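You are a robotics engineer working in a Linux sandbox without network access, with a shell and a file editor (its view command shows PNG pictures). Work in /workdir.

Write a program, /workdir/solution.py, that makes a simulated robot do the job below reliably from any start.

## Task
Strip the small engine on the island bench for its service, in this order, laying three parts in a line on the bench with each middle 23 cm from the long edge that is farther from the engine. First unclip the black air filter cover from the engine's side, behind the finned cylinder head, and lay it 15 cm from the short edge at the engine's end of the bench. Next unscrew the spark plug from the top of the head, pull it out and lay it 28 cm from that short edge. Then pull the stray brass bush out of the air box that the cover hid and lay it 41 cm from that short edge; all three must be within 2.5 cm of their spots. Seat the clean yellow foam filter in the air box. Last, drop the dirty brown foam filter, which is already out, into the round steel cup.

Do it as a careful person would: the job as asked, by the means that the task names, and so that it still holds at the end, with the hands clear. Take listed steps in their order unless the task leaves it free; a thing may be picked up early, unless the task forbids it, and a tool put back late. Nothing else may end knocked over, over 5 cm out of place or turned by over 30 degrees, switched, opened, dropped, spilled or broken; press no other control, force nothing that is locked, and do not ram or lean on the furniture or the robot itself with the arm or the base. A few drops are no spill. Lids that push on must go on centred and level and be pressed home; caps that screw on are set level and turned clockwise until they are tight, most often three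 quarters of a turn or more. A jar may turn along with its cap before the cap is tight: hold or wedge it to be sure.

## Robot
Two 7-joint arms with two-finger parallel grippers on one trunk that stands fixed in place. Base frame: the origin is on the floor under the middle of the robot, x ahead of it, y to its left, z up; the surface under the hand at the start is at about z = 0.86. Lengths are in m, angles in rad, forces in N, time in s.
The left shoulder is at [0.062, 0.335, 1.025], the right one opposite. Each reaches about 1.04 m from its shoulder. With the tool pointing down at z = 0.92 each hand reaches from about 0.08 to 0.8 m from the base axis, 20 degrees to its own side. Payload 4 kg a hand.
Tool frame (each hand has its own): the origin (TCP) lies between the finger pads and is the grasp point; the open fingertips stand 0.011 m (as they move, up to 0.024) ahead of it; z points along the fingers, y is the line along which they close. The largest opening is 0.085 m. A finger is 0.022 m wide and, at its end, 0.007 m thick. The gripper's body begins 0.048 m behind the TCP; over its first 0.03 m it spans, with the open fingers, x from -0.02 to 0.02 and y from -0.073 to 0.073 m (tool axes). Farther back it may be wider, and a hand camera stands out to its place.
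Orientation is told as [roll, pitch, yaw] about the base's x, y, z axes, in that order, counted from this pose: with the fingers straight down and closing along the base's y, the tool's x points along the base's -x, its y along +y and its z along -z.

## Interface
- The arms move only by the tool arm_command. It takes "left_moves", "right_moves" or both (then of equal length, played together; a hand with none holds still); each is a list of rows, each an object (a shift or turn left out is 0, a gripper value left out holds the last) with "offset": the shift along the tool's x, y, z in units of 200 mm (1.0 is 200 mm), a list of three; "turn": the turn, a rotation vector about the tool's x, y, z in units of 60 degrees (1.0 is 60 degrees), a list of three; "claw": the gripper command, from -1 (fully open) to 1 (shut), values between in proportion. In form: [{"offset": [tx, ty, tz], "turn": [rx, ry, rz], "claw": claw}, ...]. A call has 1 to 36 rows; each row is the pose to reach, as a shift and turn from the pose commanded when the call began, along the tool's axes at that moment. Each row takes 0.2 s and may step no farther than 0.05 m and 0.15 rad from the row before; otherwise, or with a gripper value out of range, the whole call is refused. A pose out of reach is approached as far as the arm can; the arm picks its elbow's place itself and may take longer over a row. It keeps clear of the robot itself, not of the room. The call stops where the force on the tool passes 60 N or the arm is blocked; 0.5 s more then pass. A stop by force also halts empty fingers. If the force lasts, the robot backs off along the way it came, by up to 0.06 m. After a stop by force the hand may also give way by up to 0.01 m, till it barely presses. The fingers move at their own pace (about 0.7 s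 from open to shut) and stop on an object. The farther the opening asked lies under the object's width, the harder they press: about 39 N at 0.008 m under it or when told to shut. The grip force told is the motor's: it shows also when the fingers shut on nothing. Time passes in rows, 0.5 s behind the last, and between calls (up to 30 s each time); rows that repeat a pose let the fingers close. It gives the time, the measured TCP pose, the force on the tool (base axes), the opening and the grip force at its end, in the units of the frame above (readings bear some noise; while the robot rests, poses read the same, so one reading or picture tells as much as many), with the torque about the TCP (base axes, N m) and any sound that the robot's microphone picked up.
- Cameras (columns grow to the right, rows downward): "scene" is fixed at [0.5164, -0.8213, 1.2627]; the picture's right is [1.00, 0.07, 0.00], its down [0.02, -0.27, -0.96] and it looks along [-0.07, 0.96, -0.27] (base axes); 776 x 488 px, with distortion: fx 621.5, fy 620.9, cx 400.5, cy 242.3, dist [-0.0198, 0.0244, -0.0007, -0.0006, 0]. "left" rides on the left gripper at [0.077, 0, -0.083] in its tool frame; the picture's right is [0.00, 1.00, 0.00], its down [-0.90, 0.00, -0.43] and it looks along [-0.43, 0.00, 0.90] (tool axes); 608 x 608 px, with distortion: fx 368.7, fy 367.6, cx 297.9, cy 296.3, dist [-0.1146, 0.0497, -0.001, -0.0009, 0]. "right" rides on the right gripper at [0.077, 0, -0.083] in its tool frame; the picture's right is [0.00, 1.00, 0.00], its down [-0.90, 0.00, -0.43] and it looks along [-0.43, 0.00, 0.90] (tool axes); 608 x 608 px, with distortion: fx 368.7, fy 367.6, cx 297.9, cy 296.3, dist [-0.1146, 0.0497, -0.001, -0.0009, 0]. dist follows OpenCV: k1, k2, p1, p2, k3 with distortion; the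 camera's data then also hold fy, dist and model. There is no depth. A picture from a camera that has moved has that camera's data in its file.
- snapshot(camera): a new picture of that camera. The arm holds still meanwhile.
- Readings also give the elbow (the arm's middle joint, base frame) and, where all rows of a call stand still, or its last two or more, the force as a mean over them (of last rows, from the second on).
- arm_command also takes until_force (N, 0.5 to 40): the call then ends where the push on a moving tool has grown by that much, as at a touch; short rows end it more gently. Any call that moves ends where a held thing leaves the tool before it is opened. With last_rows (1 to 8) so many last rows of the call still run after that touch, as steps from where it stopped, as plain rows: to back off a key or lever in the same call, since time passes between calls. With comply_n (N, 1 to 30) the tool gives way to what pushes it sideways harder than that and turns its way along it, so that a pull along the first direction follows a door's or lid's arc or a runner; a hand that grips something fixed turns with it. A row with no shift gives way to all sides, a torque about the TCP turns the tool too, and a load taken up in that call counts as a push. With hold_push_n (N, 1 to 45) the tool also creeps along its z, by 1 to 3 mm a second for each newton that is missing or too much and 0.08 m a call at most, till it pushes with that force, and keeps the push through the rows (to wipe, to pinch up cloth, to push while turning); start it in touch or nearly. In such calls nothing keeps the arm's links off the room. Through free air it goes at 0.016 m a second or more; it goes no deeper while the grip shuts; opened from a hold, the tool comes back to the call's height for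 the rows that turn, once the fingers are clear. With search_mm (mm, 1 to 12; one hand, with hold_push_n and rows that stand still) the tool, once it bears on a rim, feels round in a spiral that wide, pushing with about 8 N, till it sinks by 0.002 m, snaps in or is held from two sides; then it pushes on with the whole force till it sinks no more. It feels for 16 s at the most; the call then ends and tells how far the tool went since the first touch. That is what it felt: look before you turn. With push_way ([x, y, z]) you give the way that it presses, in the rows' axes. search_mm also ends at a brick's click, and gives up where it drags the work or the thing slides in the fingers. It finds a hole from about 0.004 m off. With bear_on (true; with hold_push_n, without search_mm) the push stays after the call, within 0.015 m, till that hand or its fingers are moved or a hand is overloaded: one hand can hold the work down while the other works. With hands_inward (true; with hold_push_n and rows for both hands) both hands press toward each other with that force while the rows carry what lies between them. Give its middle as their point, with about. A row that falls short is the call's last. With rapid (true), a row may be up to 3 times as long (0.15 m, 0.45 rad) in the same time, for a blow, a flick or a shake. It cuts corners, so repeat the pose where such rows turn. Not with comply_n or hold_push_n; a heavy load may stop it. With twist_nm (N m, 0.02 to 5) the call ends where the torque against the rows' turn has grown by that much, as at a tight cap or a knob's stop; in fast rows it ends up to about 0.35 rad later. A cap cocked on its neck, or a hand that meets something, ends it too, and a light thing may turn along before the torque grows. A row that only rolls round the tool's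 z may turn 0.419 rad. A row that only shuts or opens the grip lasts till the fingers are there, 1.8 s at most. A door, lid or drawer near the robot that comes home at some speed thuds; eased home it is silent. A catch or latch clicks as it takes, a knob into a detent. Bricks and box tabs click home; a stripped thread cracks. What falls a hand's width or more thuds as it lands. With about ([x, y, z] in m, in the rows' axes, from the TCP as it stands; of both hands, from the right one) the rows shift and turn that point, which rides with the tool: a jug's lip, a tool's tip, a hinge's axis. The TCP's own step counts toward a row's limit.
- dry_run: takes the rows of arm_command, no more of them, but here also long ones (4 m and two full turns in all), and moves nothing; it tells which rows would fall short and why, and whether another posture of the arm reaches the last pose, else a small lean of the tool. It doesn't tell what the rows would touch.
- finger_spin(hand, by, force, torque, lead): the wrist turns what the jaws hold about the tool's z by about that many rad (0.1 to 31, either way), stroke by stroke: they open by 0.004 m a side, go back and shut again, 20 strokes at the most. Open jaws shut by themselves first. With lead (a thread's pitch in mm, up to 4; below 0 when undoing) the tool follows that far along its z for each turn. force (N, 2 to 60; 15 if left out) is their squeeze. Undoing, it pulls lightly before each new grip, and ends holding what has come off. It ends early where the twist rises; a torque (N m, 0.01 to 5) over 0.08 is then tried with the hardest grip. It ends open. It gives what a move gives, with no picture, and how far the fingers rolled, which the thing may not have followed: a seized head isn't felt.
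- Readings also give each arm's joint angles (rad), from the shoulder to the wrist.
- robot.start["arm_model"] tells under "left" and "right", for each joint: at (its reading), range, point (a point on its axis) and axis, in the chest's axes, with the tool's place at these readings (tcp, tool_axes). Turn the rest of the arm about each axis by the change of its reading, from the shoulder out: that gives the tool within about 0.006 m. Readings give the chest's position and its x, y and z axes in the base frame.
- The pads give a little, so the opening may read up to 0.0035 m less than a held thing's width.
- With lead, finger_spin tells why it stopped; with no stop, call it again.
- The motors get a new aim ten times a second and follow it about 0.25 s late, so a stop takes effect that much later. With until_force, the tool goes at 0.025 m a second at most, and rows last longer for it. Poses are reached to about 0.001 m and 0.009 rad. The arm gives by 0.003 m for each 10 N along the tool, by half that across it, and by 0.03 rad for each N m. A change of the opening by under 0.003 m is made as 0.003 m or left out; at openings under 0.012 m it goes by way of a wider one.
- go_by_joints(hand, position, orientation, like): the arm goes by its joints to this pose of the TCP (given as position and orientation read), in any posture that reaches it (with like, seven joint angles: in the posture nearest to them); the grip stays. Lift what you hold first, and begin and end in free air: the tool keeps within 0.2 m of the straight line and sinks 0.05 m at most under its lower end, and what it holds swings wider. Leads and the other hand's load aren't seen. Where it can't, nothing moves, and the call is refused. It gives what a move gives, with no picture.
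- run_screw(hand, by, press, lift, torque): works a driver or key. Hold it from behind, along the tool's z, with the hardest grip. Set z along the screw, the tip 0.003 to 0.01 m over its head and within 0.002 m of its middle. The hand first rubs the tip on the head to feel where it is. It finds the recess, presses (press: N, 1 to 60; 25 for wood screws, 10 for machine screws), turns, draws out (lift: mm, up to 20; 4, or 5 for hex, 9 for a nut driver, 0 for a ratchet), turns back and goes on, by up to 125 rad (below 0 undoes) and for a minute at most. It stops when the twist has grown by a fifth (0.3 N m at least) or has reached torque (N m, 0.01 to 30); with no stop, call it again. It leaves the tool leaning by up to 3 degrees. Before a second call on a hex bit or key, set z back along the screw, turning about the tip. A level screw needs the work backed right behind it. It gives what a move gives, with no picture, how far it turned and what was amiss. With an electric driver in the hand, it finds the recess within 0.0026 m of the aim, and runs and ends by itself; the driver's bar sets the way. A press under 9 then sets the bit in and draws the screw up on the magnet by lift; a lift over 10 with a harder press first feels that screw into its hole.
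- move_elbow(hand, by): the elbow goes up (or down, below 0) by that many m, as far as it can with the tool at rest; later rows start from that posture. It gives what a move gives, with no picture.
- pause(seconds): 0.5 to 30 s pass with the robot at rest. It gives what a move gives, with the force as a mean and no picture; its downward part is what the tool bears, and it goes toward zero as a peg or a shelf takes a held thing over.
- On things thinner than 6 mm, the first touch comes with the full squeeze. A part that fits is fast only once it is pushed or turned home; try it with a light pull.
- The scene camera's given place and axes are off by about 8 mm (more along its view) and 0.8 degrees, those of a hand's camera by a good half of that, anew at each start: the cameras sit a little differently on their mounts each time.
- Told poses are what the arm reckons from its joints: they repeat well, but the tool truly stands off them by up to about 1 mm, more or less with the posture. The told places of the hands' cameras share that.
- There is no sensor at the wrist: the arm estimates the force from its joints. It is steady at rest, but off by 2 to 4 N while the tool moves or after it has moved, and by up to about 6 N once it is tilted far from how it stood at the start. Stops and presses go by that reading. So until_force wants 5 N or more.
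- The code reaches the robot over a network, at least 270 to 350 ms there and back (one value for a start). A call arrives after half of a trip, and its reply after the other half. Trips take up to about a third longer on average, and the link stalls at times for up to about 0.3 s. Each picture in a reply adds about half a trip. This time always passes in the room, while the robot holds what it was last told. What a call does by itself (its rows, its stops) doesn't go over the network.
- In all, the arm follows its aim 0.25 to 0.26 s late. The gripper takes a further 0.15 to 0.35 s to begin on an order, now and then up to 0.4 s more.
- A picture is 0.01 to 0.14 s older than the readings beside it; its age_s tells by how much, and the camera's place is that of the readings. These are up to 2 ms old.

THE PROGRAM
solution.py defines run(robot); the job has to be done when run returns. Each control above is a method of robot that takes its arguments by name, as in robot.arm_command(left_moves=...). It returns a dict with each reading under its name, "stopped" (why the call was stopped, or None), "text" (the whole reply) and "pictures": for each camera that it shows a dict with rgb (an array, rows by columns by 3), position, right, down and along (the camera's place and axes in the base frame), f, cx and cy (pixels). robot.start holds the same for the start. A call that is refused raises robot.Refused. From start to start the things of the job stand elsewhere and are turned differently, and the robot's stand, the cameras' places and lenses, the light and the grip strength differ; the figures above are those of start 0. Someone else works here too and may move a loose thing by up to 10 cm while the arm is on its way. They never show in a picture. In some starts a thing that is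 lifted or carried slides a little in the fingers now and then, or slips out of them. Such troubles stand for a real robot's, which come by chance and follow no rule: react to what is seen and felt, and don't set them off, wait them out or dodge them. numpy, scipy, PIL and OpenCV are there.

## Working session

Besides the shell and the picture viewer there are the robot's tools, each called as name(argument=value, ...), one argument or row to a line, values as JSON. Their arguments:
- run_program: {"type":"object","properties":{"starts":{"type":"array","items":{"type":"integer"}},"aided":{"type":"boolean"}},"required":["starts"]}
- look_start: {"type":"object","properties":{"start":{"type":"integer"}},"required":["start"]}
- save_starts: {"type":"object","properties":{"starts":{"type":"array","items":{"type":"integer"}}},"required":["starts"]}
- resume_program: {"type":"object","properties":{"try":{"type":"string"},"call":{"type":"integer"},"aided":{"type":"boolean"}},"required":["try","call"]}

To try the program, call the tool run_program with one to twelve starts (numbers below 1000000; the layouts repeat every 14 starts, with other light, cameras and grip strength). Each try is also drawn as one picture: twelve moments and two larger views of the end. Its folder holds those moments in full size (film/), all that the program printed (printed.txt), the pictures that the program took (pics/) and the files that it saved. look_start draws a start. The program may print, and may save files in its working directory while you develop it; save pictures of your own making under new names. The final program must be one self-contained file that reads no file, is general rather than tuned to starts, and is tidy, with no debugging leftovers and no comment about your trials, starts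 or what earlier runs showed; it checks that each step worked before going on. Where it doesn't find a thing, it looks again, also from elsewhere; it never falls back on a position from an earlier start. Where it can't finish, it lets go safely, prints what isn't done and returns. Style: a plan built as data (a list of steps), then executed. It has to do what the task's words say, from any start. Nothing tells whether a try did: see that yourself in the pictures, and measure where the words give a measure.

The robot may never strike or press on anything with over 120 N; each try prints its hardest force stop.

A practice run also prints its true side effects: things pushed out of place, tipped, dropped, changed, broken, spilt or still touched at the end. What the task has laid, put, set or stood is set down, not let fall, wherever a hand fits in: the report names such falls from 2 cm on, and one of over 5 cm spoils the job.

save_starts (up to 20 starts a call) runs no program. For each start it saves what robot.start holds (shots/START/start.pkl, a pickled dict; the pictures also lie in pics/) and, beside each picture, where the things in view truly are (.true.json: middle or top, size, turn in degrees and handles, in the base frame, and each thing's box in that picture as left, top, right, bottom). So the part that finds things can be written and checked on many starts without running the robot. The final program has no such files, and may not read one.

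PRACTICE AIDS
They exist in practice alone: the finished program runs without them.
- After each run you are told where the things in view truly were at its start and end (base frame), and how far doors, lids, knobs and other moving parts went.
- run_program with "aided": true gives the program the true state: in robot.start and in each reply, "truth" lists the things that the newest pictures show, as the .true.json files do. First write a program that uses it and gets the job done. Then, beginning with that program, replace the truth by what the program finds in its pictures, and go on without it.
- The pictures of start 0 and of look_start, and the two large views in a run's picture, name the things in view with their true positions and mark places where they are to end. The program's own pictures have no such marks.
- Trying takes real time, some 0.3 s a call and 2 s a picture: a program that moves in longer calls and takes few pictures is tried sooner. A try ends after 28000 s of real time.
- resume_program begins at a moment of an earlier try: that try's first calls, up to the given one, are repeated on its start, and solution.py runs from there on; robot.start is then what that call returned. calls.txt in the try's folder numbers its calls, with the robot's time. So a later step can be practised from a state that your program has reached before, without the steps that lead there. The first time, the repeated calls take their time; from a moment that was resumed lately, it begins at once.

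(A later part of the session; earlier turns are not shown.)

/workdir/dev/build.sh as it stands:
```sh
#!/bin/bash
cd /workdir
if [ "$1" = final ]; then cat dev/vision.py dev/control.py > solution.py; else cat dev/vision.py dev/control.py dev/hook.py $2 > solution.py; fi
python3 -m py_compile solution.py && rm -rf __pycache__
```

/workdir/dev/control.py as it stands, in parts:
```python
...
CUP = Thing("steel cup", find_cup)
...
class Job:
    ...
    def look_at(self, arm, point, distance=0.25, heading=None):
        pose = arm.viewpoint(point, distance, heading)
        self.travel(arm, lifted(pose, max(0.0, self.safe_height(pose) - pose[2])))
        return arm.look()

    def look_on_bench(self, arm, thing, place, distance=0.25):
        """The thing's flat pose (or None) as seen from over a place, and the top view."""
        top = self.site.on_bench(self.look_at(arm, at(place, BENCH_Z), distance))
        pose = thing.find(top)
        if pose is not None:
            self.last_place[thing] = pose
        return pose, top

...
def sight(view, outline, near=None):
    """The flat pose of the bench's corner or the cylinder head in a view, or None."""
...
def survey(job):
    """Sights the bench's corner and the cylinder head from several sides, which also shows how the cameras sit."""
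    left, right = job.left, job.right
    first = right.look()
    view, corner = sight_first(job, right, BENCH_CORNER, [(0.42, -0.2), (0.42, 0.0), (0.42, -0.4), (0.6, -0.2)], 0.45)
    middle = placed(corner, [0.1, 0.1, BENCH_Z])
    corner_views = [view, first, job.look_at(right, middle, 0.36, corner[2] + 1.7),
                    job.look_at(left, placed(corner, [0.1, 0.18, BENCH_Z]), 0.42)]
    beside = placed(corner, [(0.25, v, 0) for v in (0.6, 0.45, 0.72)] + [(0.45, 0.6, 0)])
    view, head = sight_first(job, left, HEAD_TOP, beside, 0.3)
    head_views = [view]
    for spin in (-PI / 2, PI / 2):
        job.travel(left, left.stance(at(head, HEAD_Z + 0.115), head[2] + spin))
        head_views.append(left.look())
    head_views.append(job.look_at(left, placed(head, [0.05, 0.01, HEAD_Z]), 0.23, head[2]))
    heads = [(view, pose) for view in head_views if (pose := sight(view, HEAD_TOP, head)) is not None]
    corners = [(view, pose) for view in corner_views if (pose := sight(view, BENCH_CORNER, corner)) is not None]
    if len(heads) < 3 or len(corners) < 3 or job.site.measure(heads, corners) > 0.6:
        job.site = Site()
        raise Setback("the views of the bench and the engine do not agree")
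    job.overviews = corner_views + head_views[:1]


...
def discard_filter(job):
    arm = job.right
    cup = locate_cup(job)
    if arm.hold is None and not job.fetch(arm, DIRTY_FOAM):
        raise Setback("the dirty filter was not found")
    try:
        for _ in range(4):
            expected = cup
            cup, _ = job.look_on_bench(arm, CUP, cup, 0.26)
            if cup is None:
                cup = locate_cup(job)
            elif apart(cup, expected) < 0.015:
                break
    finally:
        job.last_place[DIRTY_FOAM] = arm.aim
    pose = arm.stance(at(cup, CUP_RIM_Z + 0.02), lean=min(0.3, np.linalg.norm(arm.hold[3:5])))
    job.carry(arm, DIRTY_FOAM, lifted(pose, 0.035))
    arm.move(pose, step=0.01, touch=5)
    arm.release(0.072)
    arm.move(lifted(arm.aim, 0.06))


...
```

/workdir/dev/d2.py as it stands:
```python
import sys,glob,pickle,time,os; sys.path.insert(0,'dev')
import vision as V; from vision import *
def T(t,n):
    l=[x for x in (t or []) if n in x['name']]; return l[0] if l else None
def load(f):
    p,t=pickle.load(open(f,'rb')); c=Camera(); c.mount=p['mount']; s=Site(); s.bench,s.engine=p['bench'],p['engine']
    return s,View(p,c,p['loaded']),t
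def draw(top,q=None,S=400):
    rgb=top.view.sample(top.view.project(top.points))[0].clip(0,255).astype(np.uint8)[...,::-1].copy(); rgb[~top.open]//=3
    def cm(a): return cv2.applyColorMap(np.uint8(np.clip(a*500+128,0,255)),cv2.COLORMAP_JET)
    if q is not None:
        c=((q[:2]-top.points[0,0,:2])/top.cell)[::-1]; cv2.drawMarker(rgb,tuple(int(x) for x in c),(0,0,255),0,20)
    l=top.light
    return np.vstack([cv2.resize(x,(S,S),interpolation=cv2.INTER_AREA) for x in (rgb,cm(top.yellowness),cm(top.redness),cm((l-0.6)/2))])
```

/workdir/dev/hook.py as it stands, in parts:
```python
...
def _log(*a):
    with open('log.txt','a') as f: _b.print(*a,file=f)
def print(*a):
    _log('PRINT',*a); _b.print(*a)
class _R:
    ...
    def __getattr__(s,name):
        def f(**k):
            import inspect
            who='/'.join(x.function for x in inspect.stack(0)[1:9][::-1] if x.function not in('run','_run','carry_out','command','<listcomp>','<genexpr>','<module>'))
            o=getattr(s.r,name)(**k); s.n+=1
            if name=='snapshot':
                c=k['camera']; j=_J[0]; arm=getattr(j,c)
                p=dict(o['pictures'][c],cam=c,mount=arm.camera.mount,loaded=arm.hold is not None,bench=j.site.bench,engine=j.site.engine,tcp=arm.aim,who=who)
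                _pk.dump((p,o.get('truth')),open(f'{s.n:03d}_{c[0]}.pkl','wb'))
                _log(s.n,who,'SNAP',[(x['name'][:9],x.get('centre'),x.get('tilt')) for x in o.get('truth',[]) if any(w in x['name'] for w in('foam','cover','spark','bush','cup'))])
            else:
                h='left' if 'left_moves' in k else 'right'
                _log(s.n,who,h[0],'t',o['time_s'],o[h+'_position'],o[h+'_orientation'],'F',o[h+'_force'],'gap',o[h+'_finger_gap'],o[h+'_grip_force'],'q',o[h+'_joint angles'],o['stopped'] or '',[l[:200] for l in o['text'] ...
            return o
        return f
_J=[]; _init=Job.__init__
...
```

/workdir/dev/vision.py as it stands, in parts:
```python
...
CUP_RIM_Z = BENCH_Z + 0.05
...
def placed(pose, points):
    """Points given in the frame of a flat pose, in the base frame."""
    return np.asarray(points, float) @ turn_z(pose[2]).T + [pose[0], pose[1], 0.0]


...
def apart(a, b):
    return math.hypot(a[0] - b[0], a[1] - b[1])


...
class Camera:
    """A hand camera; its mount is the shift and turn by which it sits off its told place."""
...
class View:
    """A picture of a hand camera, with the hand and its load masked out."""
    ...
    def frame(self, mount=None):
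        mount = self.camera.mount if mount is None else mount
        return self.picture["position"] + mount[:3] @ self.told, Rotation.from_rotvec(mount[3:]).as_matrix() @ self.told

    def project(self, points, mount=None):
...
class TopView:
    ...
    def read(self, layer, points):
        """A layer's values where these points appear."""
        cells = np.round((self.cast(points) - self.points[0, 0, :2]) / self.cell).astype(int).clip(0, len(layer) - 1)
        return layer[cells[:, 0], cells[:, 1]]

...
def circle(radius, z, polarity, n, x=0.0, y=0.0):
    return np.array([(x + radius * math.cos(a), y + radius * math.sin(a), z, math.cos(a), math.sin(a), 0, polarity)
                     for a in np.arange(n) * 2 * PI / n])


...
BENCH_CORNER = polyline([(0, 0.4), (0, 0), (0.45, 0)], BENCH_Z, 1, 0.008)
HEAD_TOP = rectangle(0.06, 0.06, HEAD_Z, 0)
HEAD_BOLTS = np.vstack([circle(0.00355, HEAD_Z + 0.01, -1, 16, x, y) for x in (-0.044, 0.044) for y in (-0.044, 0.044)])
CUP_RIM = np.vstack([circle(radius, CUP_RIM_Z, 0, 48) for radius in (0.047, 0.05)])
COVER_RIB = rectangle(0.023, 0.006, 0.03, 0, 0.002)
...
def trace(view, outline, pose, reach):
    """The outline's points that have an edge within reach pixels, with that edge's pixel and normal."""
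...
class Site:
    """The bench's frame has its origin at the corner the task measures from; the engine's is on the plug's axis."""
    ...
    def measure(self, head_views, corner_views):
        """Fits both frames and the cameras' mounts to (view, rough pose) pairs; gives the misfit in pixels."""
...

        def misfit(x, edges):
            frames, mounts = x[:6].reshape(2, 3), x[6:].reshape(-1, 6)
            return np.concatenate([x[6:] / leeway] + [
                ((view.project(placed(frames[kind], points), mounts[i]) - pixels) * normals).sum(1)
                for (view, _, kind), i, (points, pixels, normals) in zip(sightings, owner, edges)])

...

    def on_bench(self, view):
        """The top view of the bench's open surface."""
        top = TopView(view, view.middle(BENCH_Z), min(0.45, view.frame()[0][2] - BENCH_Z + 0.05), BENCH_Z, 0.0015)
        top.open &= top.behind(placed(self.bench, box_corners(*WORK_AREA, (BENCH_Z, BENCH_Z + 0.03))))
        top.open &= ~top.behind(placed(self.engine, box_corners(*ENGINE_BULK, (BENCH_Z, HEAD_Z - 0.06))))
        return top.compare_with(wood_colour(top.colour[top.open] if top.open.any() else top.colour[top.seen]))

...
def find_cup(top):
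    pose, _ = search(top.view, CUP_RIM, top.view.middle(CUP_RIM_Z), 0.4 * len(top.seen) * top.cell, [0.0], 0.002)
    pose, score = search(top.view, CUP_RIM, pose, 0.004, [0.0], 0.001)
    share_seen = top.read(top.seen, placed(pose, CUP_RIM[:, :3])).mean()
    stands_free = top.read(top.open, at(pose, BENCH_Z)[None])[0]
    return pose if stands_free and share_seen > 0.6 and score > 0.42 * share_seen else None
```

View /workdir/z.png

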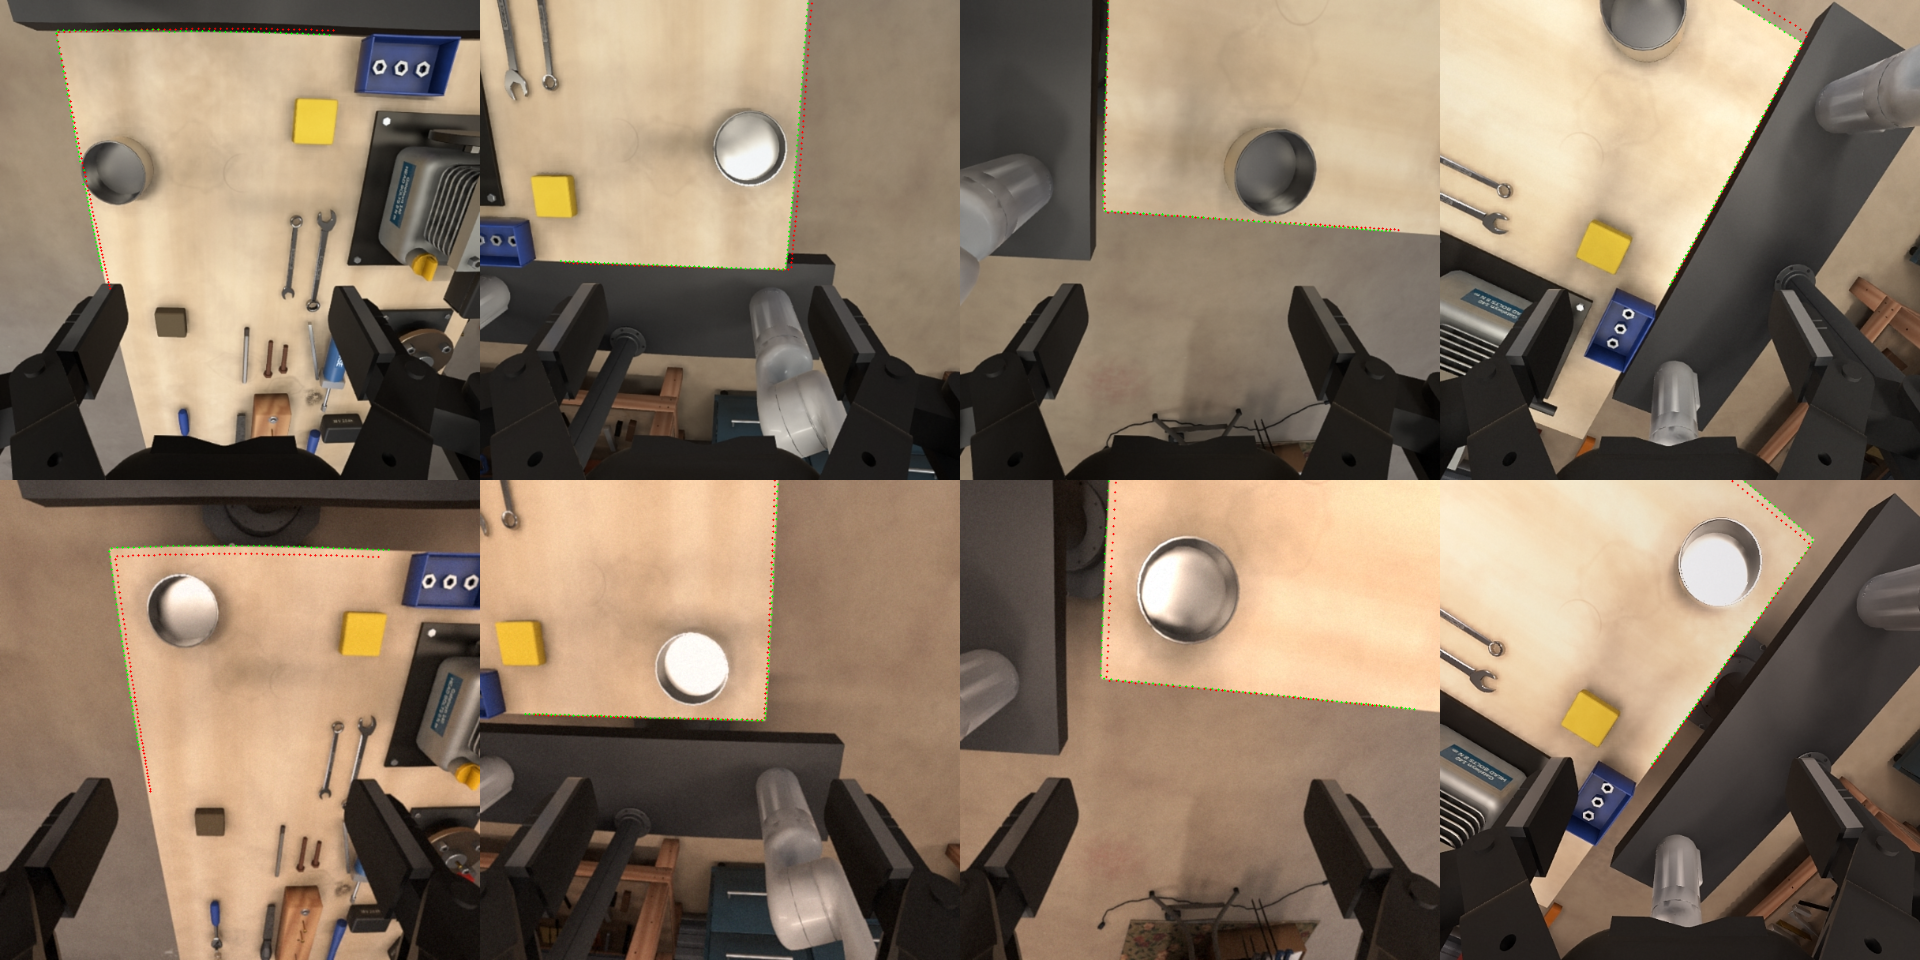

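```bash
cd /workdir; python3 - <<'E'
s=open('dev/vision.py').read()
old=s[s.index("        def misfit(x, edges):"):s.index("    def on_bench(self")]
new='''        def misses(x, edges):
            frames, mounts = x[:6].reshape(2, 3), x[6:].reshape(-1, 6)
            return np.concatenate([((view.project(placed(frames[kind], points), mounts[i]) - pixels) * normals).sum(1)
                                   for (view, _, kind), i, (points, pixels, normals) in zip(sightings, owner, edges)])

        def cost(x, edges, reach):
            """Stray edges count for little, and all edges for less than their number, as they share their errors."""
            miss = misses(x, edges) / (reach / 4)
            return np.concatenate([x[6:] / leeway, WEIGHT * reach / 4 * np.sign(miss) * np.sqrt(np.log1p(miss ** 2))])

        x = np.concatenate([head_views[0][1], corner_views[0][1]] + [camera.mount for camera in cameras])
        edges = [trace(view, (HEAD_TOP, BENCH_CORNER)[kind], pose, 8) for view, pose, kind in sightings]
        outlines = np.vstack([HEAD_TOP, HEAD_BOLTS]), BENCH_CORNER
        for reach, next_reach in ((12, 4), (4, 3), (3, 3), (3, 3)):
            x = least_squares(cost, x, args=(edges, reach), x_scale=0.001).x
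            self.engine, self.bench = x[:3], x[3:6]
            for camera, mount in zip(cameras, x[6:].reshape(-1, 6)):
                camera.mount = mount
            edges = [trace(view, outlines[kind], x[3 * kind:3 * kind + 3], next_reach) for view, _, kind in sightings]
        return np.median(np.abs(misses(x, edges)))

'''
s=s.replace(old,new).replace("CUP_RIM = np.vstack([circle(radius, CUP_RIM_Z, 0, 48) for radius in (0.047, 0.05)])","CUP_RIM = circle(0.047, CUP_RIM_Z, 0, 64)\nWEIGHT = 0.3").replace("score > 0.42 * share_seen","score > 0.40 * share_seen")
open('dev/vision.py','w').write(s)
E
cat > dev/t7.py <<'E'
import sys; sys.path.insert(0,'dev')
from cal import *
RUNS={}
for r in sorted(glob.glob('runs/00[56]_*')):
    fs=sorted(glob.glob('old/'+r[5:]+'_*.pkl')); g=lambda k:[f for f in fs if f.endswith('_'+k+'.pkl')][0]
    RUNS[r]=([g(k) for k in ('l0','l1','l2','l3')],[g(k) for k in ('l4','r0','r1','r2')],fs)
for r in sorted(glob.glob('runs/007_*')+glob.glob('runs/008_*')):
    fs=sorted(glob.glob(r+'/*.pkl')); RUNS[r]=(fs[4:8],fs[:4],fs[:24])
C={}
def LD(f):
    if f not in C: C[f]=pickle.load(open(f,'rb'))
    return C[f]
for w in map(float,sys.argv[1:]):
    V.WEIGHT=w; E={}
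    for r,(H,K,fs) in RUNS.items():
        cams={'left':Camera(),'right':Camera()}; mk=lambda f:View(LD(f)[0],cams[LD(f)[0]['cam']],LD(f)[0]['loaded'])
        pl=np.array([*T(LD(H[1])[1],'spark')['centre'][:2],0]); co=pl+[-0.22,-0.6,0]
        s=Site(); m=s.measure([(v,sight(v,HEAD_TOP,pl)) for v in map(mk,H)],[(v,q) for v in map(mk,K) if (q:=sight(v,BENCH_CORNER,co)) is not None])
        E.setdefault('m',[]).append(m/1000); E.setdefault('engine',[]).append(apart(s.engine,pl)); E.setdefault('bench',[]).append(apart(s.bench,co)); E.setdefault('yaw',[]).append(abs(s.bench[2])); E.setdefault('eyaw',[]).append(abs(s.engine[2]))
        for f in fs:
            p,t=LD(f); v=mk(f)
            if v.frame()[0][2]>1.22 or v.frame()[1][2][2]>-0.6: continue
            top=s.on_bench(v)
            for n,fn in ((('cup',find_cup),('dirty',find_dirty_foam)) if p['cam']=='right' else (('cover',find_cover),('bush',find_bush),('new foam',find_clean_foam))):
                tt=T(t,n)
                if tt is None or tt['centre'][2]>0.89: continue
                q=fn(top)
                if q is not None and apart(q,tt['centre'])<0.015: E.setdefault(n,[]).append(apart(q,tt['centre']))
    print(w,{k:np.round(np.percentile(v,[50,90,100])*1000,1).tolist() for k,v in E.items()},flush=True)
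E
(python3 dev/t7.py 1.5 0.7 & python3 dev/t7.py 0.35 0.18; wait)
```

```text
1.5 {'m': [0.2, 0.2, 0.2], 'engine': [1.5, 1.9, 2.4], 'bench': [0.9, 1.5, 1.7], 'yaw': [1.3, 3.8, 5.2], 'eyaw': [1.7, 3.7, 4.9], 'cover': [1.6, 2.9, 3.7], 'new foam': [1.4, 2.2, 2.7], 'cup': [2.1, 3.8, 7.9], 'dirty': [1.9, 3.5, 5.2], 'bush': [1.5, 1.5, 1.5]}
0.35 {'m': [0.2, 0.3, 0.3], 'engine': [1.5, 2.0, 2.4], 'bench': [1.2, 2.8, 6.4], 'yaw': [2.2, 4.4, 7.7], 'eyaw': [2.8, 4.8, 4.9], 'cover': [1.8, 2.4, 4.2], 'new foam': [1.5, 2.0, 2.8], 'cup': [2.1, 5.2, 8.4], 'dirty': [2.3, 4.1, 8.2], 'bush': [1.5, 1.6, 1.6]}
0.7 {'m': [0.2, 0.2, 0.2], 'engine': [1.5, 1.9, 2.4], 'bench': [1.0, 1.5, 3.2], 'yaw': [1.5, 5.8, 8.6], 'eyaw': [2.0, 4.2, 5.7], 'cover': [1.7, 2.8, 3.8], 'new foam': [1.5, 2.1, 2.7], 'cup': [2.0, 3.7, 6.7], 'dirty': [1.9, 3.4, 4.2], 'bush': [1.5, 1.7, 1.7]}
0.18 {'m': [0.3, 0.4, 0.4], 'engine': [1.5, 2.0, 2.5], 'bench': [1.6, 3.5, 6.9], 'yaw': [1.9, 4.2, 11.5], 'eyaw': [3.7, 6.1, 6.9], 'cover': [1.8, 2.3, 4.6], 'new foam': [1.6, 2.2, 3.2], 'cup': [2.8, 5.0, 6.3], 'dirty': [2.4, 3.6, 5.1], 'bush': [1.5, 1.7, 1.7]}
```

```bash
cd /workdir; python3 - <<'E'
s=open('dev/vision.py').read()
s=s.replace("\nWEIGHT = 0.3","").replace("WEIGHT * reach / 4 *","0.2 * reach *")
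open('dev/vision.py','w').write(s)
s=open('dev/control.py').read()
s=s.replace("job.look_at(right, middle, 0.36, corner[2] + 1.7)","job.look_at(right, middle, 0.28, corner[2] + 1.7)")
s=s.replace("cup, _ = job.look_on_bench(arm, CUP, cup, 0.26)","cup, _ = job.look_on_bench(arm, CUP, cup, 0.29)")
open('dev/control.py','w').write(s)
s=open('dev/hook.py').read()
s=s.replace("""                h='left' if 'left_moves' in k else 'right'
""","""                h='left' if 'left_moves' in k else 'right'
                if len(k[h+'_moves'])>1 and getattr(_J[0],h).hold is not None or o['stopped'] and 'left the tool' in o['stopped']: _log(s.n,'truth',[(x['name'][:9],x.get('centre'),x.get('tilt')) for x in o.get('truth',[]) if any(w in x['name'] for w in('foam','cover','spark','bush','cup'))])
""")
open('dev/hook.py','w').write(s)
E
dev/build.sh
```

```text
(no output)
```

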